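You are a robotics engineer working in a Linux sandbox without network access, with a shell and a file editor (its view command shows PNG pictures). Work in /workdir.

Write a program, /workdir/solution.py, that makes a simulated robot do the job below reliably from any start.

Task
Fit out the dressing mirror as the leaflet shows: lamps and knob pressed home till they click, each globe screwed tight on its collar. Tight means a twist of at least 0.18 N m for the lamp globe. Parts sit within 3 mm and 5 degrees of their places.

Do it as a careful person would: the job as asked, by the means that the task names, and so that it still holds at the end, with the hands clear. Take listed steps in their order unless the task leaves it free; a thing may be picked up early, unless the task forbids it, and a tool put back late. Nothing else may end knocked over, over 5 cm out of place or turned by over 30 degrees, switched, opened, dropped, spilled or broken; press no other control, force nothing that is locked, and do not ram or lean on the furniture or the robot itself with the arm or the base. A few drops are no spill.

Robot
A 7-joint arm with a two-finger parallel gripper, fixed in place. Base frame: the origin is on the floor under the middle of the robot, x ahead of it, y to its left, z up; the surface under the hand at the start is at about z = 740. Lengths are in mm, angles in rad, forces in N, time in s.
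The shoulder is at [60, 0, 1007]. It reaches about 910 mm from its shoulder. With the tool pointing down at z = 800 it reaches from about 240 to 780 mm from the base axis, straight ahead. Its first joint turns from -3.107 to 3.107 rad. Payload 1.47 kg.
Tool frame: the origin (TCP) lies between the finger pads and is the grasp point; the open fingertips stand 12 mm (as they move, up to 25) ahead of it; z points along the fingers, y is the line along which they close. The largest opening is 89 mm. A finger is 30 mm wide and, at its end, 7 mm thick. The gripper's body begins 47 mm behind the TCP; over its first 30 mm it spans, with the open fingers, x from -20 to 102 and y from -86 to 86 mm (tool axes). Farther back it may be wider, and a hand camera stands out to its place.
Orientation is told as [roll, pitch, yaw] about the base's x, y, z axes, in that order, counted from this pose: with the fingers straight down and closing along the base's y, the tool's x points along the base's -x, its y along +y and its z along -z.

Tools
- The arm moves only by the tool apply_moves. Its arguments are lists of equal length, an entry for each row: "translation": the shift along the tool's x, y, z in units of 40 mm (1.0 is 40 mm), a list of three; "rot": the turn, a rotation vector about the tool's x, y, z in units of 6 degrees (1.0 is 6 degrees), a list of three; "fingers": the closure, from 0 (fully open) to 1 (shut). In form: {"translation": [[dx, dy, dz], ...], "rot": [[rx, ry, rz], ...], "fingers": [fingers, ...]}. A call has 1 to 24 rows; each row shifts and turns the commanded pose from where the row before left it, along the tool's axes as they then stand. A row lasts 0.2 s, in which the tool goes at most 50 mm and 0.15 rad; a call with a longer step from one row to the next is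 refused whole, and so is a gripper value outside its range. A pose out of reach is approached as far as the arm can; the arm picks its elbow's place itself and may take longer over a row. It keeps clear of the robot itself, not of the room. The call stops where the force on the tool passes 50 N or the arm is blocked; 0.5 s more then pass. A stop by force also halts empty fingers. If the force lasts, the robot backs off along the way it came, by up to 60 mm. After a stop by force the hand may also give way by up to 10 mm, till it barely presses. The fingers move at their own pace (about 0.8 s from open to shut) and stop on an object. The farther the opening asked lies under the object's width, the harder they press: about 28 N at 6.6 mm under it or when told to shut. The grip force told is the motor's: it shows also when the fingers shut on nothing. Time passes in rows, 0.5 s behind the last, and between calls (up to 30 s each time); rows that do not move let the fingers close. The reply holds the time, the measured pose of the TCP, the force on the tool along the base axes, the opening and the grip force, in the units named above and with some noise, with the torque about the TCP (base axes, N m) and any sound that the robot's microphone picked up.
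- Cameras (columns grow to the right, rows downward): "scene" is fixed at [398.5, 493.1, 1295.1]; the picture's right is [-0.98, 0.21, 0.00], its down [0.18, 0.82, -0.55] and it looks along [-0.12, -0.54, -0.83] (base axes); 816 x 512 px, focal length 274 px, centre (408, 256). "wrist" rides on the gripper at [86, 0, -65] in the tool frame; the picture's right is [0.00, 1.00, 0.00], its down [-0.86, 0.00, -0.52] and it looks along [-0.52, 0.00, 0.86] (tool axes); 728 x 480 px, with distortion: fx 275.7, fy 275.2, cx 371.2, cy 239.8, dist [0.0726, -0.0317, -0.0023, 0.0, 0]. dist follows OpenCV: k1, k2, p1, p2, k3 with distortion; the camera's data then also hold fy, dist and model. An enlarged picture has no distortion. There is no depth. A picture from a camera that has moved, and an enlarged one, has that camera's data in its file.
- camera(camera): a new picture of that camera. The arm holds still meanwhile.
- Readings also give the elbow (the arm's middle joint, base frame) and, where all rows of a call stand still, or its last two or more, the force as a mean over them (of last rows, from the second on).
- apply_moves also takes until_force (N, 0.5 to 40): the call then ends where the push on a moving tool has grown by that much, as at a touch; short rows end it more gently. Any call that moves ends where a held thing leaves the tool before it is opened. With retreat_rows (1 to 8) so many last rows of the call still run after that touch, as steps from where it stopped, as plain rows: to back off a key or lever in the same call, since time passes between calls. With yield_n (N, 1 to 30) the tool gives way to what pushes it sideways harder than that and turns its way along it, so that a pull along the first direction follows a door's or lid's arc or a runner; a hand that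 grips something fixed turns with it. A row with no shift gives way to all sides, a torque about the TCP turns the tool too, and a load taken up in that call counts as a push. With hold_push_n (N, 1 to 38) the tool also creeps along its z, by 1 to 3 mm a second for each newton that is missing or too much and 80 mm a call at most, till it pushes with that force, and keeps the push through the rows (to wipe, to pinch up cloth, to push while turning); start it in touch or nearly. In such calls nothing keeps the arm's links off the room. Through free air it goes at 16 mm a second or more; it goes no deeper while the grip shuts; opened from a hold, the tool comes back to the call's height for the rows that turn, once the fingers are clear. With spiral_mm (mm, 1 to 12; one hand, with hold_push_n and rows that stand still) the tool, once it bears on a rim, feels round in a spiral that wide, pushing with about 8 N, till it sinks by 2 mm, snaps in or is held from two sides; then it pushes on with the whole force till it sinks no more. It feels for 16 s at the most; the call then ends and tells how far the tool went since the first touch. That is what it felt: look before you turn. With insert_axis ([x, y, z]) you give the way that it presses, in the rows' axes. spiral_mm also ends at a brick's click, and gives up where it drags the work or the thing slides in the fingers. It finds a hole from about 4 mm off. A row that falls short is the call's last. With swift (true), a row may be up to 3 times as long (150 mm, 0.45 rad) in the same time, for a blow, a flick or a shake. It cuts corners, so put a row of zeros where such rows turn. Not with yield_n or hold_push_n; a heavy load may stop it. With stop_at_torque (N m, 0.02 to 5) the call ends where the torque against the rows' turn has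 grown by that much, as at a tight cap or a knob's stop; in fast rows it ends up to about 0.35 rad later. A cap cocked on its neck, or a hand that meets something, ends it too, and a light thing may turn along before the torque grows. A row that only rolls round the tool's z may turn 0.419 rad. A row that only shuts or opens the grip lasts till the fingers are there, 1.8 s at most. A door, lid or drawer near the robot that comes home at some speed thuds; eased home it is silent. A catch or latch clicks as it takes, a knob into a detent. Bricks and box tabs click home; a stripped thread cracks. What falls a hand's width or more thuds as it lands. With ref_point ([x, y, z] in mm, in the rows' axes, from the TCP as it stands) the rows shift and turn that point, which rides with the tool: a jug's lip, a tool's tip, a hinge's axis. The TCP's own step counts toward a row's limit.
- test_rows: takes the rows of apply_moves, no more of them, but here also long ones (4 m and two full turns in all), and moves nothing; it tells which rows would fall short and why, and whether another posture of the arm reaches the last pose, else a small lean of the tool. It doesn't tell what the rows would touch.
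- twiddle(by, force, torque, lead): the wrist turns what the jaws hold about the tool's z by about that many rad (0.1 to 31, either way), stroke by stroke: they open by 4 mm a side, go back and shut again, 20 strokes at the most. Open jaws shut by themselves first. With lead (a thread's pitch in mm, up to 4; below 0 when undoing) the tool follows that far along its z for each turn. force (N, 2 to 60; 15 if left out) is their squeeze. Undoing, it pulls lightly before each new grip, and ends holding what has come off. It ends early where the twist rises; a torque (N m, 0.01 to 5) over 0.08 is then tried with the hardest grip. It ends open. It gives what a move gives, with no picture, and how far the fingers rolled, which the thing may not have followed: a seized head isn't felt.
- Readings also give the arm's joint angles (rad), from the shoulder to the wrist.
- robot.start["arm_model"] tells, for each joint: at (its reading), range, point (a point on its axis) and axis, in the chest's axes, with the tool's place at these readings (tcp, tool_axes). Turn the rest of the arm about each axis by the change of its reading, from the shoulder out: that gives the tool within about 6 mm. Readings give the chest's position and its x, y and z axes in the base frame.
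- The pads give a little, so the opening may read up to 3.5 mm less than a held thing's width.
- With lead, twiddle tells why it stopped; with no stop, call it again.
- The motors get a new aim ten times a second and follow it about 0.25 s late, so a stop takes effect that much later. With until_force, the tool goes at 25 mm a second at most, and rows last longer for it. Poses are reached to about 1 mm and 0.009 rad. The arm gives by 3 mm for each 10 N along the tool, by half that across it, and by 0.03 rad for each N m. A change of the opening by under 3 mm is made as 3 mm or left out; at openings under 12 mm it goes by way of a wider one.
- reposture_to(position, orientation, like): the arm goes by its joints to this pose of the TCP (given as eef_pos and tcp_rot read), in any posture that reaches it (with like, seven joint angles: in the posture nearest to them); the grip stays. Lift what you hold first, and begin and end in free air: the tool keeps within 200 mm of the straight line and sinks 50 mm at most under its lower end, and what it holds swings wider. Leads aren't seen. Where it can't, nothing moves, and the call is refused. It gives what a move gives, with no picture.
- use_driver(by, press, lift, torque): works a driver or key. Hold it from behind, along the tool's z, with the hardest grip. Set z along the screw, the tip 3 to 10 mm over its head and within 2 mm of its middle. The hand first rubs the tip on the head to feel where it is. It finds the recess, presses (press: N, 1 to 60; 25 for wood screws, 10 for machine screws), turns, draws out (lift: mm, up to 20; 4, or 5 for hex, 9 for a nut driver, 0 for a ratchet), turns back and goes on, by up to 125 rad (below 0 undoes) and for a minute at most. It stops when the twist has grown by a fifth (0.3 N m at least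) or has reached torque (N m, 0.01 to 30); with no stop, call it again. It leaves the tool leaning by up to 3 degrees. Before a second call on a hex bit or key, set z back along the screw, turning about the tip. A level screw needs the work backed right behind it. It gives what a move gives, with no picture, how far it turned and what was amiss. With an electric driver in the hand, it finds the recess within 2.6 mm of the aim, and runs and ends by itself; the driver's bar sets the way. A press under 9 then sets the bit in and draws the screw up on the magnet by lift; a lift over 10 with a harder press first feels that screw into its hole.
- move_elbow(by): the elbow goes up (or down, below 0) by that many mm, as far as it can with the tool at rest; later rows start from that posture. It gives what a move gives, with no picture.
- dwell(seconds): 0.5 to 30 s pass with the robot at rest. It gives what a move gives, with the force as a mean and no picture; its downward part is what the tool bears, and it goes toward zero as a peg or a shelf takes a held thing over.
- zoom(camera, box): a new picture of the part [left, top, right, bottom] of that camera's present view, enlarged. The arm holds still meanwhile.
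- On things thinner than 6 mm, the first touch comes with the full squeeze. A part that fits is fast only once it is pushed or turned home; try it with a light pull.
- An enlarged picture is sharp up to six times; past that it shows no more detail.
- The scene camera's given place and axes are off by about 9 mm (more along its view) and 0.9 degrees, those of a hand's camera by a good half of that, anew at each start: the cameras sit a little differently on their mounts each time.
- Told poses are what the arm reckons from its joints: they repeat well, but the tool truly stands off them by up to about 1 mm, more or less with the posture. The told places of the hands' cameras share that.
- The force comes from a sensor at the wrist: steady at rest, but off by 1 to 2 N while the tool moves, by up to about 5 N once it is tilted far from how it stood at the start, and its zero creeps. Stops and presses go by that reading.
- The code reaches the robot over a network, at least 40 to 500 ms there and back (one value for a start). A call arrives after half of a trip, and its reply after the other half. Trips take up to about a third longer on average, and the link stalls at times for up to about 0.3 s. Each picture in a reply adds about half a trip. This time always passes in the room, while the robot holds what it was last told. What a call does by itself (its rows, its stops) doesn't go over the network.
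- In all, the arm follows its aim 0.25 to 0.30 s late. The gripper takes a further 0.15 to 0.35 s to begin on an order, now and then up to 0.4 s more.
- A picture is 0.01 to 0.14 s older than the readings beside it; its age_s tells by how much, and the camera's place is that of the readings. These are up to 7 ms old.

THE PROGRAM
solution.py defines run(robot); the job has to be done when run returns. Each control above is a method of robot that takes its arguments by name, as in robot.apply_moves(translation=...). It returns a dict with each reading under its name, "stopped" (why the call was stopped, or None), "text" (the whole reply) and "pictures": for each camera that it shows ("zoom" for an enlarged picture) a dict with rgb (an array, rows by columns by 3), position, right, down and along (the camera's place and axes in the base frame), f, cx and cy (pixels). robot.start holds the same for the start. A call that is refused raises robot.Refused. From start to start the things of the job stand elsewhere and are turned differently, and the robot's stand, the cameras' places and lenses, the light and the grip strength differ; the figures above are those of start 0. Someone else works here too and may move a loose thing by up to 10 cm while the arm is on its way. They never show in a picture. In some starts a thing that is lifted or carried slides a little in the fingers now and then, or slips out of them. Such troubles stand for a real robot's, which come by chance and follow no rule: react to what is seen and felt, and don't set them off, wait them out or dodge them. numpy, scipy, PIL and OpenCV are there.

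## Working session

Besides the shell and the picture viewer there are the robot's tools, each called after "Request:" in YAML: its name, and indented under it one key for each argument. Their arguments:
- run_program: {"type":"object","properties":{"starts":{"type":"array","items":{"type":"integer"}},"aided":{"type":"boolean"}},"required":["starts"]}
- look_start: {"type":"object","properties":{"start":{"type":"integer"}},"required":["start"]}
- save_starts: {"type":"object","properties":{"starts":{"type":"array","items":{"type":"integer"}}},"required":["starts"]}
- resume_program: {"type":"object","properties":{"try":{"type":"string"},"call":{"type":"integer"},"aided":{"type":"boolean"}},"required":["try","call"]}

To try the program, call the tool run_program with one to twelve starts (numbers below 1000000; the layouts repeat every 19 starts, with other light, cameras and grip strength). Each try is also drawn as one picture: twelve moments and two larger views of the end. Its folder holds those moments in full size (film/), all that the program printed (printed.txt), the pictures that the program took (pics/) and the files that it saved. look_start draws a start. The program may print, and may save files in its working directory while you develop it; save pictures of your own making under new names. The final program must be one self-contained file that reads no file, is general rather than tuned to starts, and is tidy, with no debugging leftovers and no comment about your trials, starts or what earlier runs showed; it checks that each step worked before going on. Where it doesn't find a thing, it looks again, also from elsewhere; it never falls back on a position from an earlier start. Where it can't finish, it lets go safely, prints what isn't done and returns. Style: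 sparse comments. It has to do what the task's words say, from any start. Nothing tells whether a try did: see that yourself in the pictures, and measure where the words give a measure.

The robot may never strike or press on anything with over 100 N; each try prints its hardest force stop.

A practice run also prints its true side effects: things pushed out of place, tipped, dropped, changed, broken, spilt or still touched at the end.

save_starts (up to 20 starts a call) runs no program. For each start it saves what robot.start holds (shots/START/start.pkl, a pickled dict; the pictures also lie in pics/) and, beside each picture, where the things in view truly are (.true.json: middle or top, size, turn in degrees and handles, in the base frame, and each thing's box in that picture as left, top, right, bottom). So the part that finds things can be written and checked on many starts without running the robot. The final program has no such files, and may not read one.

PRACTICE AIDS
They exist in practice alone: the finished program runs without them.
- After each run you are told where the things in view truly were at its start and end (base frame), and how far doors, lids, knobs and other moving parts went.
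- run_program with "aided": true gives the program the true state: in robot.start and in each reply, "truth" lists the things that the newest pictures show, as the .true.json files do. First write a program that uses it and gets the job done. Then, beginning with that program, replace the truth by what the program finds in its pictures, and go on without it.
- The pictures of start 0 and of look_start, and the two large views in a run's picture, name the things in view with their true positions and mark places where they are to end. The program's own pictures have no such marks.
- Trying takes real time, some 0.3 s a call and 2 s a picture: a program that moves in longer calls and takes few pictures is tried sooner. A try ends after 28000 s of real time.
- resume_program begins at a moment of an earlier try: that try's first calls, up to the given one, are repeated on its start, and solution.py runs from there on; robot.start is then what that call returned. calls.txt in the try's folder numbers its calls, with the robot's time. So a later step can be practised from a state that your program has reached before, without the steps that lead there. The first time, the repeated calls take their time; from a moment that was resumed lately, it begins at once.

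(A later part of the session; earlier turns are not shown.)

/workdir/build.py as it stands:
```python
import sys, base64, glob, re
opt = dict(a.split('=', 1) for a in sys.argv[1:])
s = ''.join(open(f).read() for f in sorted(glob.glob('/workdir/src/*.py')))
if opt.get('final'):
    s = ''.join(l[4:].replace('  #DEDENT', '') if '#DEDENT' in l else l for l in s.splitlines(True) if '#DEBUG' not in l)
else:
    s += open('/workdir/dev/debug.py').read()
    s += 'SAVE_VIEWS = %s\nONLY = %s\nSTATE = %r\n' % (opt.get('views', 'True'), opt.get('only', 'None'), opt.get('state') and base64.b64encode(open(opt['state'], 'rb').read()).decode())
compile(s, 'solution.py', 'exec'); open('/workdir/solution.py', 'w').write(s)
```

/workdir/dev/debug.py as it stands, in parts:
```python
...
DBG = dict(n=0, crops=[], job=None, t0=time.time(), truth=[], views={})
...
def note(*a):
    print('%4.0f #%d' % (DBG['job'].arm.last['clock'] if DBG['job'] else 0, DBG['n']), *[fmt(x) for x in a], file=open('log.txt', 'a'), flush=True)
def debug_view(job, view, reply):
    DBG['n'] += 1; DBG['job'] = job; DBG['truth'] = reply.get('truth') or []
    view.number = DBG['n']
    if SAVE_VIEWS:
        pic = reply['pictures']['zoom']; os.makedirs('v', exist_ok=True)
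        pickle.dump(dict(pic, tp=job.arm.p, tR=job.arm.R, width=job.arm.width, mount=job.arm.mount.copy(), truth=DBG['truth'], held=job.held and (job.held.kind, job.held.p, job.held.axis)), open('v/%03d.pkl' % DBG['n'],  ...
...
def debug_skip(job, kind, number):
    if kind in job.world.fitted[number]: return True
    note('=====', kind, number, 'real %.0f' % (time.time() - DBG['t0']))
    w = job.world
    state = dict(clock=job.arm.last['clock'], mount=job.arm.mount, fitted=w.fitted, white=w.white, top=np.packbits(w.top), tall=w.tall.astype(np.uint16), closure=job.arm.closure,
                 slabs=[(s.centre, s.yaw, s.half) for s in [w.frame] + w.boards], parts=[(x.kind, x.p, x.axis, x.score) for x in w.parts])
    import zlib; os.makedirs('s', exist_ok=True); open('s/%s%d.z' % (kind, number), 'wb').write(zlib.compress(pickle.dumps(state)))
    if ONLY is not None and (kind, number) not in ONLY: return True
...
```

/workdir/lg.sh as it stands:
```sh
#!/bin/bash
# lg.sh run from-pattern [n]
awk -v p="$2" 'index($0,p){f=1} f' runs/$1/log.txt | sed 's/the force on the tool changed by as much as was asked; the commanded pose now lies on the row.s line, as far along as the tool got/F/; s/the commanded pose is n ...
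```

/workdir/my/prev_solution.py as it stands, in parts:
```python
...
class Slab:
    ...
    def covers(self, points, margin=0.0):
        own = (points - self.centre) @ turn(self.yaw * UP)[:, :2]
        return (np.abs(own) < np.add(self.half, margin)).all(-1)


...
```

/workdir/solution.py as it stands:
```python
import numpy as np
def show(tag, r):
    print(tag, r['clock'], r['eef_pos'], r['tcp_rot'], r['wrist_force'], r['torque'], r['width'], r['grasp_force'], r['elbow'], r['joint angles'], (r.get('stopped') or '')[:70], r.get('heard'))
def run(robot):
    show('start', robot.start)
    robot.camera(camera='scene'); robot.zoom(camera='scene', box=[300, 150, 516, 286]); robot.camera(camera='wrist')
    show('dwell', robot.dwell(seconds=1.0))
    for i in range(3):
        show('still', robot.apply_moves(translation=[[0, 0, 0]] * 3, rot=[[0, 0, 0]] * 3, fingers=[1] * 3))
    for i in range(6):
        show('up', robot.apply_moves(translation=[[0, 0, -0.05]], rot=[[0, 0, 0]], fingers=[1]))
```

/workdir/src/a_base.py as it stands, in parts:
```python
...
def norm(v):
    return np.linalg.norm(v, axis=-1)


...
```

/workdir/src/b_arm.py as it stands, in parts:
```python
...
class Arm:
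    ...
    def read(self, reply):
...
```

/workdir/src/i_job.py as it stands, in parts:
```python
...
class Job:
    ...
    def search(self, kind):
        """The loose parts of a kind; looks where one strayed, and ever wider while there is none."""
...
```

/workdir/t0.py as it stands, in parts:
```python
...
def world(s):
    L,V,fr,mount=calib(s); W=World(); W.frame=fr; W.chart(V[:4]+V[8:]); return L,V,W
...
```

```bash
cd /workdir; cat my/a0.txt | tail -2; python3 - <<'E'
import glob,re
import numpy as np
for f in sorted(glob.glob('runs/04[12]*/log.txt')+glob.glob('runs/03[58]*/log.txt')):
    kind=None
    for l in open(f):
        w=l.split()
        if w[2:3]==['=====']: kind=w[3]+w[4]
        if w[2:3]==['held']:
            d=np.array(re.search(r'\[([^\]]*)\]',l)[1].split(),float); a,b=map(float,l.split(']')[1].split()[:2])
            if np.linalg.norm(d)>2.4 or abs((a-b+180)%360-180)>5: print(f[5:-8],kind,l.strip()[:110])
E
```

```text
041_start18 120s [6, 4, 2, 6, 1, 6] [('g', 3, 0.88), ('g', 0, 0.81), ('g', 1, 0.75)] new [] lost []
041_start4 91s [6, 4, 2, 6, 1, 6] [] new [] lost []
035_start11 warm0 373 #46 held [-1.1 -0.  -0. ] -9.66 3.92 57.20 [1.30 1.29 1.29 1.29]
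035_start11 warm2 587 #64 held [-1.8  0.2  2.6] 64.91 61.67 0.40 [1.47 1.34 1.47 0.89]
035_start11 warm3 673 #71 held [-1.7  0.2  2.5] 64.91 61.85 0.18 [1.54 1.60 1.54 0.96]
035_start11 daylight5 823 #82 held [-0.6  0.8  0.4] -147.06 114.24 57.29 [1.17 1.17 1.17 1.17]
035_start11 daylight5 826 #83 held [-1.1 -0.2  0.1] 114.24 126.90 57.29 [1.22 1.22 1.22 1.22]
035_start11 globe4 1382 #106 held [-1.2  0.4 -0.1] 129.47 134.84 -0.10 [0.82 0.72 0.82 0.75]
035_start11 knob6 1748 #126 held [-2.5 -0.2  0.9] 0.11 -0.74 0.56 [0.90 0.90 0.52 0.54]
035_start7 warm0 363 #46 held [-0.2  0.5  2. ] 149.95 -117.62 57.30 [1.44 1.44 1.44 1.44]
035_start7 warm0 366 #47 held [-0.7 -0.1 -0. ] -117.62 47.40 57.29 [1.33 1.32 1.32 1.33]
035_start7 warm0 368 #48 held [ 0.8  0.3 -0.4] 47.40 -123.78 57.29 [1.35 1.35 1.35 1.35]
035_start7 warm1 450 #55 held [-0.7 -0.2  0.2] -130.33 -143.84 -57.29 [1.24 1.24 1.24 1.24]
035_start7 warm2 530 #62 held [-1.   0.7  0.4] -78.49 -71.56 55.39 [1.15 1.15 1.14 1.14]
035_start8 warm3 536 #62 held [-6.5  6.5  0.7] -89.98 -99.73 -45.16 [0.01 0.33 0.34 0.27]
035_start8 warm3 536 #62 held [ 2.6 -0.9  0.5] -89.98 -92.33 -6.53 [0.01 1.02 0.90 0.36]
035_start8 daylight5 686 #74 held [-0.4  0.9  1.2] 153.89 94.82 -57.29 [1.34 1.33 1.34 1.33]
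038_start15 daylight4 705 #69 held [-1.3  0.2  0.5] -90.64 -154.56 57.29 [1.25 1.25 1.25 1.25]
038_start15 globe3 1379 #100 held [-0.6  1.2 -2. ] 2.16 1.95 -0.11 [0.93 1.10 0.96 0.94]
041_start17 daylight5 632 #76 held [-3.9  7.8 -0.3] -89.72 -61.05 45.16 [-0.06 0.31 0.17 0.25]
041_start17 daylight5 632 #76 held [ 2.9 -0.4  0.2] -89.72 -89.32 0.73 [-0.06 1.52 0.83 0.80]
041_start18 warm1 401 #53 held [-0.6  0.2  0.1] 138.75 -161.58 57.29 [1.31 1.34 1.35 1.33]
041_start18 warm2 478 #60 held [-2.3 -0.3  1.1] 122.79 127.01 -0.02 [1.19 1.20 1.19 0.56]
041_start18 daylight5 683 #78 held [-1.2 -0.6  2.3] -90.30 -89.69 0.02 [1.28 1.28 1.22 0.67]
041_start4 warm3 538 #61 held [-0.2 -0.2  0.3] 115.48 85.47 57.29 [1.28 1.29 1.28 1.28]
041_start4 daylight4 626 #68 held [-0.7 -0.1  0.3] 123.03 81.91 57.29 [1.39 1.39 1.40 1.39]
042_start21 daylight5 656 #75 held [-0.1  0.3  0.3] -155.35 9.32 57.30 [1.17 1.17 1.17 1.17]
042_start25 warm2 489 #58 held [0.1 0.3 0.3] 140.30 -15.01 -57.29 [1.28 1.28 1.28 1.28]
042_start32 collar0 115 #20 held [-2.  -0.5  1.5] 0.04 0.80 -0.09 [0.97 0.97 0.48 0.69]
042_start32 warm0 336 #44 held [-1.3 -0.1  1. ] -78.97 -107.29 -57.30 [1.18 1.17 1.17 1.17]
042_start32 warm1 417 #51 held [-0.6 -0.1  1.6] -78.29 -72.29 55.35 [1.23 1.23 1.23 1.23]
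042_start32 warm3 577 #65 held [-1.1 -0.5  0.4] -78.13 -65.64 -53.47 [1.12 1.13 1.12 1.13]
042_start35 warm2 432 #55 held [0.3 0.1 1.1] 127.54 133.59 -55.31 [1.35 1.35 1.36 1.35]
042_start35 daylight4 582 #69 held [ 0.6 -0.6 -0.8] -78.83 -65.17 -55.25 [1.21 1.20 1.21 1.21]
042_start36 warm3 525 #65 held [-0.9  0.2 -0.6] -39.57 -34.25 55.38 [1.04 1.04 1.04 1.04]
042_start36 daylight5 677 #79 held [ 0.7  1.1 -3.5] -90.25 -105.79 43.11 [-0.02 0.25 0.40 0.34]
042_start36 daylight5 677 #79 held [ 9.8 -0.7 -0.2] -90.25 -90.74 -0.08 [-0.02 0.72 0.69 1.60]
```

```bash
cd /workdir && python3 - <<'E'
s=open('dev/debug.py').read()
s=s.replace("""    note('=====', kind, number,""","""    DBG['step'] = kind + str(number)
    note('=====', kind, number,""")
s=s.replace("""    DBG['job'] = job
    if not STATE""","""    DBG['job'] = job
    if DROPS: job.arm.robot = Butterfingers(job.arm.robot)
    if not STATE""")
s+='''class Butterfingers:
    def __init__(s, robot): s.robot = robot; s.count = {}
    def __getattr__(s, n): return getattr(s.robot, n)
    def reposture_to(s, **k):
        reply = s.robot.reposture_to(**k); job = DBG['job']; step = DBG.get('step')
        if job.held and step in DROPS and not s.count.get(step):
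            over = job.world.frame.covers(np.array(reply['eef_pos']), 60)
            if over == DROPS[step] or over:
                s.count[step] = 1; z = [[0, 0, 0]]
                s.robot.apply_moves(translation=z, rot=z, fingers=[max(0, 1 - (job.arm.width + 8) / 89)])
                reply = dict(s.robot.apply_moves(translation=z, rot=z, fingers=[1]), stopped='test: the held thing left the tool')
        return reply
'''
open('dev/debug.py','w').write(s)
b=open('build.py').read()
b=b.replace("compile(s,","""if not opt.get('final'): s += 'DROPS = %s\\n' % opt.get('drops', '{}')
compile(s,""")
open('build.py','w').write(b)
E
python3 build.py "drops={'collar1':False,'collar3':True,'warm1':False,'daylight4':True,'globe2':False,'knob6':True}" && tail -3 solution.py
```

```text
ONLY = None
STATE = None
DROPS = {'collar1':False,'collar3':True,'warm1':False,'daylight4':True,'globe2':False,'knob6':True}
```

Request:
run_program:
  starts: [38,41,46,53]
  aided: true

```text
start 38: the program ran to its end; ended at 805 s after 421 calls; force stops 0; side effects: none; picture: runs/044_start38/film.png
truly, at the start (base frame, mm): mirror frame middle [575.0, 165.0, 763.0], turned -90.0 degrees; lamp collar middle [531.0, 562.0, 750.0], turned 56.0 degrees; lamp collar middle [515.0, 455.0, 752.0], turned -90.0 degrees; lamp collar middle [493.0, 379.0, 752.0], turned -168.0 degrees; lamp collar middle [447.0, 523.0, 752.0], turned -90.0 degrees; lamp collar middle [447.0, 455.0, 752.0], turned -90.0 degrees; lamp collar middle [402.0, 393.0, 749.0], turned -53.0 degrees; warm lamp capsule middle [713.0, 407.0, 748.0], turned 31.0 degrees; lamp globe middle [406.0, -33.0, 773.0], turned 178.0 degrees; daylight lamp capsule middle [691.0, 338.0, 748.0], turned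 -69.0 degrees; lamp globe middle [472.0, -307.0, 764.0], turned 75.0 degrees; warm lamp capsule middle [694.0, 405.0, 748.0], turned -148.0 degrees; lamp globe middle [505.0, -59.0, 773.0], turned -88.0 degrees; warm lamp capsule middle [419.0, 338.0, 748.0], turned 69.0 degrees; lamp globe middle [510.0, -183.0, 773.0], turned -88.0 degrees; daylight lamp capsule middle [540.0, 507.0, 756.0], turned 172.0 degrees
truly, at the end (base frame, mm): mirror frame middle [575.0, 165.0, 763.0], turned -90.0 degrees; lamp collar middle [531.0, 562.0, 750.0], turned 56.0 degrees; lamp collar middle [487.0, 294.0, 783.0], turned 132.0 degrees; lamp collar middle [575.0, -296.0, 744.0], turned -64.0 degrees; lamp collar middle [447.0, 523.0, 752.0], turned -90.0 degrees; lamp collar middle [447.0, 455.0, 752.0], turned -90.0 degrees; lamp collar middle [494.0, 50.0, 772.0], turned -83.0 degrees; warm lamp capsule middle [713.0, 407.0, 748.0], turned 31.0 degrees; lamp globe middle [406.0, -33.0, 773.0], turned 178.0 degrees; daylight lamp capsule middle [691.0, 338.0, 748.0], turned -69.0 degrees; lamp globe middle [472.0, -307.0, 764.0], turned 74.0 degrees; warm lamp capsule middle [694.0, 405.0, 748.0], turned -148.0 degrees; lamp globe middle [505.0, -59.0, 773.0], turned -88.0 degrees; warm lamp capsule middle [419.0, 338.0, 748.0], turned 69.0 degrees; lamp globe middle [510.0, -183.0, 773.0], turned -88.0 degrees; daylight lamp capsule middle [540.0, 507.0, 756.0], turned 172.0 degrees
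Trying again: the arm was stopped on its way
Trying again: the collar slipped from the fingers
Trying again: the collar does not go onto its seat
Trying again: the collar does not go onto its seat
Trying again: the collar does not go onto its seat
Trying again: the collar does not go onto its seat
Trying again: the collar does not go onto its seat
Trying again: the collar does not go onto its seat
Trying again: the collar does not go onto its seat
Trying again: the collar does not go onto its seat
Trying again: the collar does not go onto its seat
Trying again: the collar does not go onto its seat
Stopping: the collar could not be fitted
Not done: collar on socket 2, collar on socket 3, collar on socket 4, collar on socket 5, collar on socket 6, warm on socket 1, warm on socket 2, warm on socket 3, warm on socket 4, daylight on socket 5, daylight on socket 6, globe on socket 1, globe on socket 2, globe on socket 3, globe on socket 4, globe on socket 5, globe on socket 6, knob on the shaft

start 41: the program ran to its end; ended at 702 s after 415 calls; force stops 0; side effects: none; picture: runs/044_start41/film.png
truly, at the start (base frame, mm): mirror frame middle [605.0, 126.0, 763.0], turned -2.0 degrees; lamp collar middle [545.0, 493.0, 752.0], turned 23.0 degrees; lamp collar middle [565.0, 405.0, 752.0], turned -90.0 degrees; lamp collar middle [565.0, 337.0, 752.0], turned -90.0 degrees; lamp collar middle [465.0, 514.0, 749.0], turned -32.0 degrees; lamp collar middle [473.0, 421.0, 752.0], turned 116.0 degrees; lamp collar middle [497.0, 337.0, 752.0], turned -90.0 degrees; warm lamp capsule middle [731.0, 466.0, 748.0], turned 42.0 degrees; lamp globe middle [466.0, -76.0, 773.0], turned -165.0 degrees; daylight lamp capsule middle [743.0, 374.0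, 748.0], turned 177.0 degrees; lamp globe middle [504.0, -385.0, 762.0], turned 30.0 degrees; warm lamp capsule middle [701.0, 533.0, 748.0], turned 94.0 degrees; lamp globe middle [553.0, -69.0, 773.0], turned 27.0 degrees; warm lamp capsule middle [652.0, 255.0, 748.0], turned 95.0 degrees; lamp globe middle [561.0, -223.0, 773.0], turned -89.0 degrees; daylight lamp capsule middle [653.0, 372.0, 756.0], turned 88.0 degrees
truly, at the end (base frame, mm): mirror frame middle [605.0, 126.0, 763.0], turned -2.0 degrees; lamp collar middle [509.0, 40.0, 782.0], turned -85.0 degrees; lamp collar middle [719.0, 43.0, 772.0], turned -144.0 degrees; lamp collar middle [542.0, 426.0, 752.0], turned 72.0 degrees; lamp collar middle [497.0, 337.0, 752.0], turned -90.0 degrees; warm lamp capsule middle [731.0, 466.0, 748.0], turned 42.0 degrees; lamp globe middle [466.0, -76.0, 773.0], turned -165.0 degrees; daylight lamp capsule middle [743.0, 374.0, 748.0], turned 177.0 degrees; lamp globe middle [504.0, -385.0, 762.0], turned 30.0 degrees; warm lamp capsule middle [701.0, 533.0, 748.0], turned 94.0 degrees; warm lamp capsule middle [652.0, 255.0, 748.0], turned 95.0 degrees; daylight lamp capsule middle [653.0, 372.0, 756.0], turned 88.0 degrees; warm lamp capsule middle [470.0, 288.0, 748.0], turned -54.0 degrees; lamp board middle [590.0, 405.0, 751.0], turned -90.0 degrees
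Trying again: the arm was stopped on its way
Trying again: the collar slipped from the fingers
Trying again: the collar does not go onto its seat
Trying again: the collar does not go onto its seat
Trying again: the collar does not go onto its seat
Trying again: the collar does not go onto its seat
Trying again: the collar does not go onto its seat
Trying again: the collar does not go onto its seat
Trying again: the collar does not go onto its seat
Trying again: the collar does not go onto its seat
Trying again: the collar does not go onto its seat
Trying again: the collar does not go onto its seat
Stopping: the collar could not be fitted
Not done: collar on socket 2, collar on socket 3, collar on socket 4, collar on socket 5, collar on socket 6, warm on socket 1, warm on socket 2, warm on socket 3, warm on socket 4, daylight on socket 5, daylight on socket 6, globe on socket 1, globe on socket 2, globe on socket 3, globe on socket 4, globe on socket 5, globe on socket 6, knob on the shaft

start 46: the program ran to its end; ended at 1495 s after 684 calls; force stops 0; side effects: none; picture: runs/044_start46/film.png
truly, at the start (base frame, mm): mirror frame middle [464.0, 401.0, 763.0], turned -44.0 degrees; lamp collar middle [148.0, 634.0, 752.0], turned 17.0 degrees; lamp collar middle [219.0, 580.0, 752.0], turned -45.0 degrees; lamp collar middle [267.0, 532.0, 752.0], turned -45.0 degrees; lamp collar middle [59.0, 582.0, 744.0], turned -25.0 degrees; lamp collar middle [133.0, 505.0, 749.0], turned 0.0 degrees; lamp collar middle [223.0, 434.0, 749.0], turned -102.0 degrees; warm lamp capsule middle [410.0, 596.0, 748.0], turned 10.0 degrees; lamp globe middle [555.0, 127.0, 773.0], turned 174.0 degrees; daylight lamp capsule middle [350.0, 697.0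, 748.0], turned 34.0 degrees; lamp globe middle [597.0, 46.0, 773.0], turned 130.0 degrees; warm lamp capsule middle [255.0, 775.0, 748.0], turned 41.0 degrees; lamp globe middle [594.0, 210.0, 773.0], turned -45.0 degrees; warm lamp capsule middle [180.0, 537.0, 756.0], turned 138.0 degrees; lamp globe middle [787.0, 40.0, 764.0], turned 168.0 degrees; daylight lamp capsule middle [270.0, 647.0, 756.0], turned 69.0 degrees
truly, at the end (base frame, mm): mirror frame middle [464.0, 400.0, 763.0], turned -44.0 degrees; lamp collar middle [325.0, 423.0, 772.0], turned 97.0 degrees; lamp collar middle [382.0, 480.0, 772.0], turned 105.0 degrees; lamp collar middle [437.0, 539.0, 772.0], turned -4.0 degrees; lamp collar middle [602.0, 377.0, 772.0], turned -100.0 degrees; lamp collar middle [545.0, 321.0, 772.0], turned -116.0 degrees; lamp collar middle [490.0, 263.0, 772.0], turned 140.0 degrees; warm lamp capsule middle [437.0, 538.0, 793.0], turned 72.0 degrees; lamp globe middle [602.0, 378.0, 807.0], turned -122.0 degrees; daylight lamp capsule middle [546.0, 320.0, 793.0], turned -10.0 degrees; lamp globe middle [596.0, 155.0, 773.0], turned -143.0 degrees; warm lamp capsule middle [602.0, 378.0, 793.0], turned 150.0 degrees; lamp globe middle [325.0, 423.0, 801.0], turned -156.0 degrees; warm lamp capsule middle [490.0, 263.0, 793.0], turned 139.0 degrees; lamp globe middle [788.0, 40.0, 764.0], turned 168.0 degrees; daylight lamp capsule middle [381.0, 481.0, 793.0], turned 161.0 degrees
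Trying again: the arm was stopped on its way
Trying again: the collar slipped from the fingers
Trying again: the arm was stopped on its way
Trying again: the collar slipped from the fingers
Trying again: the arm was stopped on its way
Trying again: the warm slipped from the fingers
Trying again: the arm was stopped on its way
Trying again: the daylight slipped from the fingers
Trying again: the arm was stopped on its way
Trying again: the globe slipped from the fingers
Trying again: the hand did not get where it was sent
Trying again: the hand did not get where it was sent
Trying again: the hand did not get where it was sent
Trying again: the hand did not get where it was sent
Trying again: the hand did not get where it was sent
Trying again: the hand did not get where it was sent
Trying again: the hand did not get where it was sent
Trying again: the hand did not get where it was sent
Trying again: the hand did not get where it was sent
Trying again: the hand did not get where it was sent
Stopping: the globe could not be fitted
Not done: globe on socket 3, globe on socket 4, globe on socket 5, globe on socket 6, knob on the shaft

start 53: the program ran to its end; ended at 859 s after 469 calls; force stops 0; side effects: none; picture: runs/044_start53/film.png
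truly, at the start (base frame, mm): mirror frame middle [431.0, 453.0, 763.0], turned -45.0 degrees; lamp collar middle [130.0, 675.0, 752.0], turned -39.0 degrees; lamp collar middle [184.0, 633.0, 752.0], turned -39.0 degrees; lamp collar middle [212.0, 577.0, 752.0], turned -146.0 degrees; lamp collar middle [68.0, 618.0, 752.0], turned -8.0 degrees; lamp collar middle [123.0, 561.0, 752.0], turned -1.0 degrees; lamp collar middle [179.0, 514.0, 752.0], turned 27.0 degrees; warm lamp capsule middle [350.0, 719.0, 748.0], turned 64.0 degrees; lamp globe middle [483.0, 174.0, 773.0], turned 134.0 degrees; daylight lamp capsule middle [285.0, 699.0, 756.0], turned -78.0 degrees; lamp globe middle [573.0, 105.0, 773.0], turned -37.0 degrees; warm lamp capsule middle [307.0, 791.0, 748.0], turned -16.0 degrees; lamp globe middle [547.0, 222.0, 773.0], turned -137.0 degrees; warm lamp capsule middle [334.0, 622.0, 748.0], turned -17.0 degrees; lamp globe middle [689.0, 163.0, 773.0], turned -67.0 degrees; daylight lamp capsule middle [156.0, 710.0, 756.0], turned 23.0 degrees
truly, at the end (base frame, mm): 
Trying again: the arm was stopped on its way
Trying again: the collar slipped from the fingers
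Trying again: the arm was stopped on its way
Trying again: the collar slipped from the fingers
Trying again: the collar does not go onto its seat
Trying again: the collar does not go onto its seat
Trying again: the collar does not go onto its seat
Trying again: the collar does not go onto its seat
Trying again: the collar does not go onto its seat
Trying again: the collar does not go onto its seat
Trying again: the collar does not go onto its seat
Trying again: the collar does not go onto its seat
Trying again: the collar does not go onto its seat
Trying again: the collar does not go onto its seat
Stopping: the collar could not be fitted
Not done: collar on socket 4, collar on socket 5, collar on socket 6, warm on socket 1, warm on socket 2, warm on socket 3, warm on socket 4, daylight on socket 5, daylight on socket 6, globe on socket 1, globe on socket 2, globe on socket 3, globe on socket 4, globe on socket 5, globe on socket 6, knob on the shaft
```

```bash
cd /workdir; ./lg.sh 044_start38 '===== collar 1' 42 200 | grep -v ' at '; echo; ./lg.sh 044_start41 '===== collar 1' 16 200| grep -v ' at '; echo; ./lg.sh 044_start53 '===== collar 3' 18 200| grep -v ' at '; echo; ./lg.sh 044_start46 '===== globe 2' 32 220
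```

```text
 125 #21 ===== collar 1 real 429
 145 #23 hover collar[515.1 455.4 751.8] t1 1.07 0.97 (([ 0.1,  0.4, -0.2]), 0)
 145 #23 grasp collar [515.1 455.4 751.8] 0.76 cost 2.37 pitch 0.65 39.77 49.77 [-0.5 -0.  21.9]
 153 #23 shut 40.00 [-0.10 0.50 -0.20]
 161 #23 STOP test: the held thing left the tool  [491.90 282.60 854.50] [-0.10 0.20 -0.10] 0.00 [insert:1504 peer:1492 travel:1205 fly:223 jump:209]
 161 #23 TROUBLE the arm was stopped on its way
 162 #23 TROUBLE the collar slipped from the fingers
 169 #25 frame [575.5 165.6 768. ] 0.01 [-3.5  0.3 -3.8  0.2  1.4 -0.4  0.2] 8 [0.4 0.5 0.7]
 176 #27 stock + cup(580,390,761 t0 1.03) - cup[580.3 390.4 761.7] t0
 220 #29 hover collar[493.2 379.2 751.7] t1 1.05 0.95 (([ 0.2,  0.2, -0.3]), 0)
 220 #29 grasp collar [493.2 379.2 751.7] 0.91 cost 2.62 pitch 0.67 39.77 49.77 [-0.5  0.  22.1]
 228 #29 shut 38.00 [0.10 0.30 0.00]
 234 #30 held [ 0.3 -0.7  0.4] 0.13 1.28 -0.56 [0.91 0.91 0.59 0.59 0.40]
 234 #30 seat [ 0.2 -0.3  0. ] 0.36
 238 #30 insert collar 1 room 18.00 depth -8.25 off [-0.3  0. ] [0.00 0.10 0.50] True 
 241 #31 held [ 0.2  0.3 -0.2] 1.28 1.82 -0.69 [0.91 0.91 0.70 0.91 0.41]
 241 #31 seat [ 0.1 -0.6  0. ] 0.34
 245 #31 insert collar 1 room 18.00 depth -8.55 off [ 0.2 -0.1] [-0.40 0.10 0.60] True 
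 248 #32 held [-0.2 -0.2 -0.3] 1.82 1.94 -0.61 [0.91 0.91 0.67 0.57 0.39]
 248 #32 seat [ 0.1 -0.3  0. ] 0.34
 252 #32 insert collar 1 room 18.00 depth -8.93 off [0.2 0.5] [-0.30 0.20 0.10] True 
 254 #32 TROUBLE the collar does not go onto its seat
 260 #33 held [-1.2  0.8 -0.1] 1.94 2.82 -1.10 [0.99 0.99 0.94 0.99 0.48]
 260 #33 seat [ 0.3  0.4 -0. ] 0.18
 269 #35 frame [575.3 165.6 768. ] 0.04 [-3.5  0.3 -3.8  0.2  1.4 -0.4  0.2] 9 [0.2 0.3 0.5]
 275 #35 insert collar 1 room 17.54 depth -8.81 off [ 0.3 -0.5] [-0.20 0.10 0.30] True 
 279 #36 held [ 0.1 -0.1  0.1] 2.82 2.57 -0.97 [0.99 0.99 0.99 0.99 0.45]
 279 #36 seat [0.7 0.5 0. ] 0.18
 288 #38 frame [575.3 165.8 768. ] 0.06 [-3.5  0.3 -3.8  0.2  1.4 -0.4  0.2] 9 [0.1 0.3 0.6]
 293 #38 insert collar 1 room 17.74 depth -8.84 off [-0.1  0.1] [0.20 0.10 0.10] True 
 296 #39 held [-0.5  0.1  0.1] 2.57 2.08 -0.52 [0.99 0.99 0.99 0.68 0.45]
 296 #39 seat [ 0.6  6.  -0. ] 0.19
 305 #41 frame [575.3 165.6 768. ] 0.03 [-3.5  0.3 -3.8  0.2  1.4 -0.4  0.2] 9 [0.2 0.5 0.7]
 311 #41 insert collar 1 room 18.00 depth -8.73 off [ 0.7 -1. ] [0.20 0.20 0.20] True 
 314 #41 TROUBLE the collar does not go onto its seat
 320 #42 held [ 1.1 -0.9 -0.1] 2.08 1.46 -0.19 [1.02 1.02 1.02 0.67 0.45]
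 326 #42 lay False [ 0.4  0.4 -0.2] collar[ 574.4 -295.6  744.1] t0 1.46
 340 #44 hover collar[ 574.3 -295.1  744.4] t1 1.15 1.15 (([0.3, 0.9, 0.4]), 0)

 116 #21 ===== collar 1 real 357
 131 #23 hover collar[564.  337.8 751.8] t1 1.03 0.93 (([-1. ,  0.8, -0.2]), 0)
 131 #23 grasp collar [564.  337.8 751.8] 0.51 cost 2.30 pitch 0.51 39.77 49.77 [-0.5  0.  21.7]
 138 #23 shut 38.40 [-0.10 -0.10 -0.10]
 145 #23 STOP test: the held thing left the tool  [489.60 45.60 852.50] [-0.10 0.00 -0.20] 0.00 [insert:1504 peer:1492 travel:1205 fly:223 jump:209]
 145 #23 TROUBLE the arm was stopped on its way
 146 #23 TROUBLE the collar slipped from the fingers
 153 #25 frame [604.1 126.8 768. ] 88.40 [-0.7  1.5  2.4 -0.8  1.3 -0.1 -0.8] 6 [0.2 0.4 0.4]
 197 #29 hover collar[563.9 405.6 751.4] t1 1.03 0.99 (([-1.1,  0.6, -0.6]), 0)
 197 #29 grasp collar [563.9 405.6 751.4] 1.07 cost 3.32 pitch 0.48 39.77 49.77 [-0.5  0.  22.6]
 204 #29 shut 39.60 [0.10 -0.20 0.10]
 207 #30 held [-0.1 -0.6 -0.5] 0.04 0.57 -0.67 [0.99 0.99 0.63 0.65 0.45]
 207 #30 seat [ 0.1 -0.3  0. ] 0.34
 211 #30 insert collar 1 room 18.00 depth -8.78 off [0.7 0.1] [-0.50 0.00 1.60] True 

 261 #35 ===== collar 3 real 597
 273 #37 hover collar[ 68.2 617.2 751.8] t0 1.15 1.10
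 273 #37 grasp collar [ 68.2 617.2 751.8] 0.16 cost 2.27 pitch 0.02 39.70 49.70 [-0.5  0.  21.6]
 280 #37 shut 39.20 [-0.10 0.30 0.30]
 286 #37 STOP test: the held thing left the tool  [401.80 588.40 852.40] [-0.20 0.70 -0.20] 0.00 [insert:1504 peer:1492 travel:1205 fly:223 jump:209]
 286 #37 TROUBLE the arm was stopped on its way
 287 #37 TROUBLE the collar slipped from the fingers
 293 #39 frame [431.1 452.2 768. ] 44.98 [-1.4 -0.1  3.3 -1.2 -0.2  1.3 -0.9] 9 [0.2 0.3 0.3]
 299 #41 gone cup [258.8 726.5 761.5] 0.63
 299 #41 gone cup [223.7 682.7 762. ] 0.67
 299 #41 stock + knob(227,680,761 t26 0.71) -
 342 #43 hover collar[212.1 576.9 752.5] t0 1.13 1.06
 342 #43 grasp collar [212.1 576.9 752.5] 0.22 cost 2.03 pitch 0.20 39.70 49.70 [-0.5  0.  21. ]
 348 #43 shut 39.20 [0.00 0.80 0.70]
 355 #44 held [ 0.1 -0.2  1.2] 0.08 0.49 0.31 [0.94 0.94 0.90 0.62 0.43]
 355 #44 seat [0.3 0.3 0. ] 0.36

1258 #110 ===== globe 2 real 2339
1260 #111 stock + globe(597,46,773 t1 1.13) - globe[597.1  45.3 771.7] t76
1267 #112 hover globe[555.  127.6 773.6] t1 1.34 1.29 (([0. , 0.6, 0.6]), 0)
1267 #112 grasp globe [555.  127.6 773.6] 0.68 cost 0.19 pitch 0.00 46.52 56.52 [-0.5 -0.  13.1]
1274 #112 shut 46.90 [0.30 0.30 -0.20]
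1280 #112 STOP test: the held thing left the tool  [602.10 379.30 885.30] [0.20 0.20 0.00] 0.00 [insert:1504 peer:1492 travel:1205 fly:223 jump:209]
1280 #112 TROUBLE the arm was stopped on its way
1280 #112   at [602.1 379.3 885.4] 0.00 test: the held thing left the tool  | joints allow a turn about the tool's z of: [4.014, -2.618] | chest position: [-0.3, -0.0, 1007.0] | chest axes: [[1.0, 0.0, 0.0], [0.0, 1.0, 0
1281 #112 TROUBLE the globe slipped from the fingers
1281 #112   at [602.1 379.3 885.4] 0.00 None 
1287 #114 frame [463.8 401.  768. ] 45.78 [-1.1 -1.6 -4.7 -1.8 -0.7  0.6 -0.1] 9 [0.2 0.3 0.3]
1334 #118 hover globe[597.1  46.8 773.1] t1 1.66 1.76 (([0.1, 0.8, 0.1]), 0)
1334 #118 grasp globe [597.1  46.8 773.1] 1.26 cost 0.21 pitch 0.00 46.47 56.47 [-0.5  0.  13.1]
1341 #118 shut 47.20 [0.20 0.10 0.50]
1346 #119 held [ 0.1 -0.   0.5] -1.26 -1.18 -0.19 [1.35 1.35 1.35 0.86 1.35]
1346 #119 seat [ 0.1 -0.3 -0. ] 0.43
1349 #119 TROUBLE the hand did not get where it was sent
1349 #119   at [603.5 378.3 865.6] 47.20 None 
1350 #119 TROUBLE the hand did not get where it was sent
1350 #119   at [601.6 379.2 880.1] 47.20 None 
1352 #120 held [ 1.3  0.2 -2. ] -1.18 -0.28 -4.08 [1.43 1.45 1.22 1.48 0.64]
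1357 #120 lay False [ 0.2 -0.1 -0.8] globe[596.1 155.9 773. ] t0 -0.28
1369 #122 hover globe[595.7 155.7 773.4] t1 1.33 1.22 (([-0.3, -0.3,  0.4]), 0)
1369 #122 grasp globe [595.7 155.7 773.4] 0.75 cost 0.19 pitch 0.00 46.44 56.44 [-0.5  0.  13.1]
1376 #122 shut 45.80 [0.30 0.10 0.00]
1380 #123 held [ 0.3 -0.3  0.2] -0.52 -1.22 0.37 [1.33 1.33 0.96 1.32 0.52]
1380 #123 seat [ 0.  -0.2 -0. ] 0.45
1382 #123 TROUBLE the hand did not get where it was sent
1382 #123   at [602.6 378.  865.5] 45.80 None 
1383 #123 TROUBLE the hand did not get where it was sent
1383 #123   at [601.8 378.  879.5] 45.80 None 
1385 #124 held [ 0.1  0.3 -0.6] -1.22 -1.17 0.88 [1.35 1.35 1.14 1.35 0.54]
```

```bash
cd /workdir; ls; wc -l src/*; cat build.py
```

```text
__pycache__
build.py
crops.py
dev
ed.py
lg.sh
my
old
pics
runs
sheet.py
shots
sm.sh
solution.py
src
start0
t0.py
t1.py
t2.py
t3.py
t4.py
t40.py
t41.py
t42.py
t43.py
t44.py
t45.py
t46.py
t47.py
t48.py
t49.py
t5.py
t50.py
t51.py
t52.py
t53.py
t54.py
t55.py
t56.py
t6.py
t7.py
t8.py
t9.py
   70 src/a_base.py
  161 src/b_arm.py
  102 src/c_view.py
   74 src/d_frame.py
  157 src/e_shape.py
  184 src/f_detect.py
  151 src/g_world.py
  257 src/h_plan.py
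  517 src/i_job.py
 1673 total
import sys, base64, glob, re
opt = dict(a.split('=', 1) for a in sys.argv[1:])
s = ''.join(open(f).read() for f in sorted(glob.glob('/workdir/src/*.py')))
if opt.get('final'):
    s = ''.join(l[4:].replace('  #DEDENT', '') if '#DEDENT' in l else l for l in s.splitlines(True) if '#DEBUG' not in l)
else:
    s += open('/workdir/dev/debug.py').read()
    s += 'SAVE_VIEWS = %s\nONLY = %s\nSTATE = %r\n' % (opt.get('views', 'True'), opt.get('only', 'None'), opt.get('state') and base64.b64encode(open(opt['state'], 'rb').read()).decode())
if not opt.get('final'): s += 'DROPS = %s\n' % opt.get('drops', '{}')
compile(s, 'solution.py', 'exec'); open('/workdir/solution.py', 'w').write(s)
```

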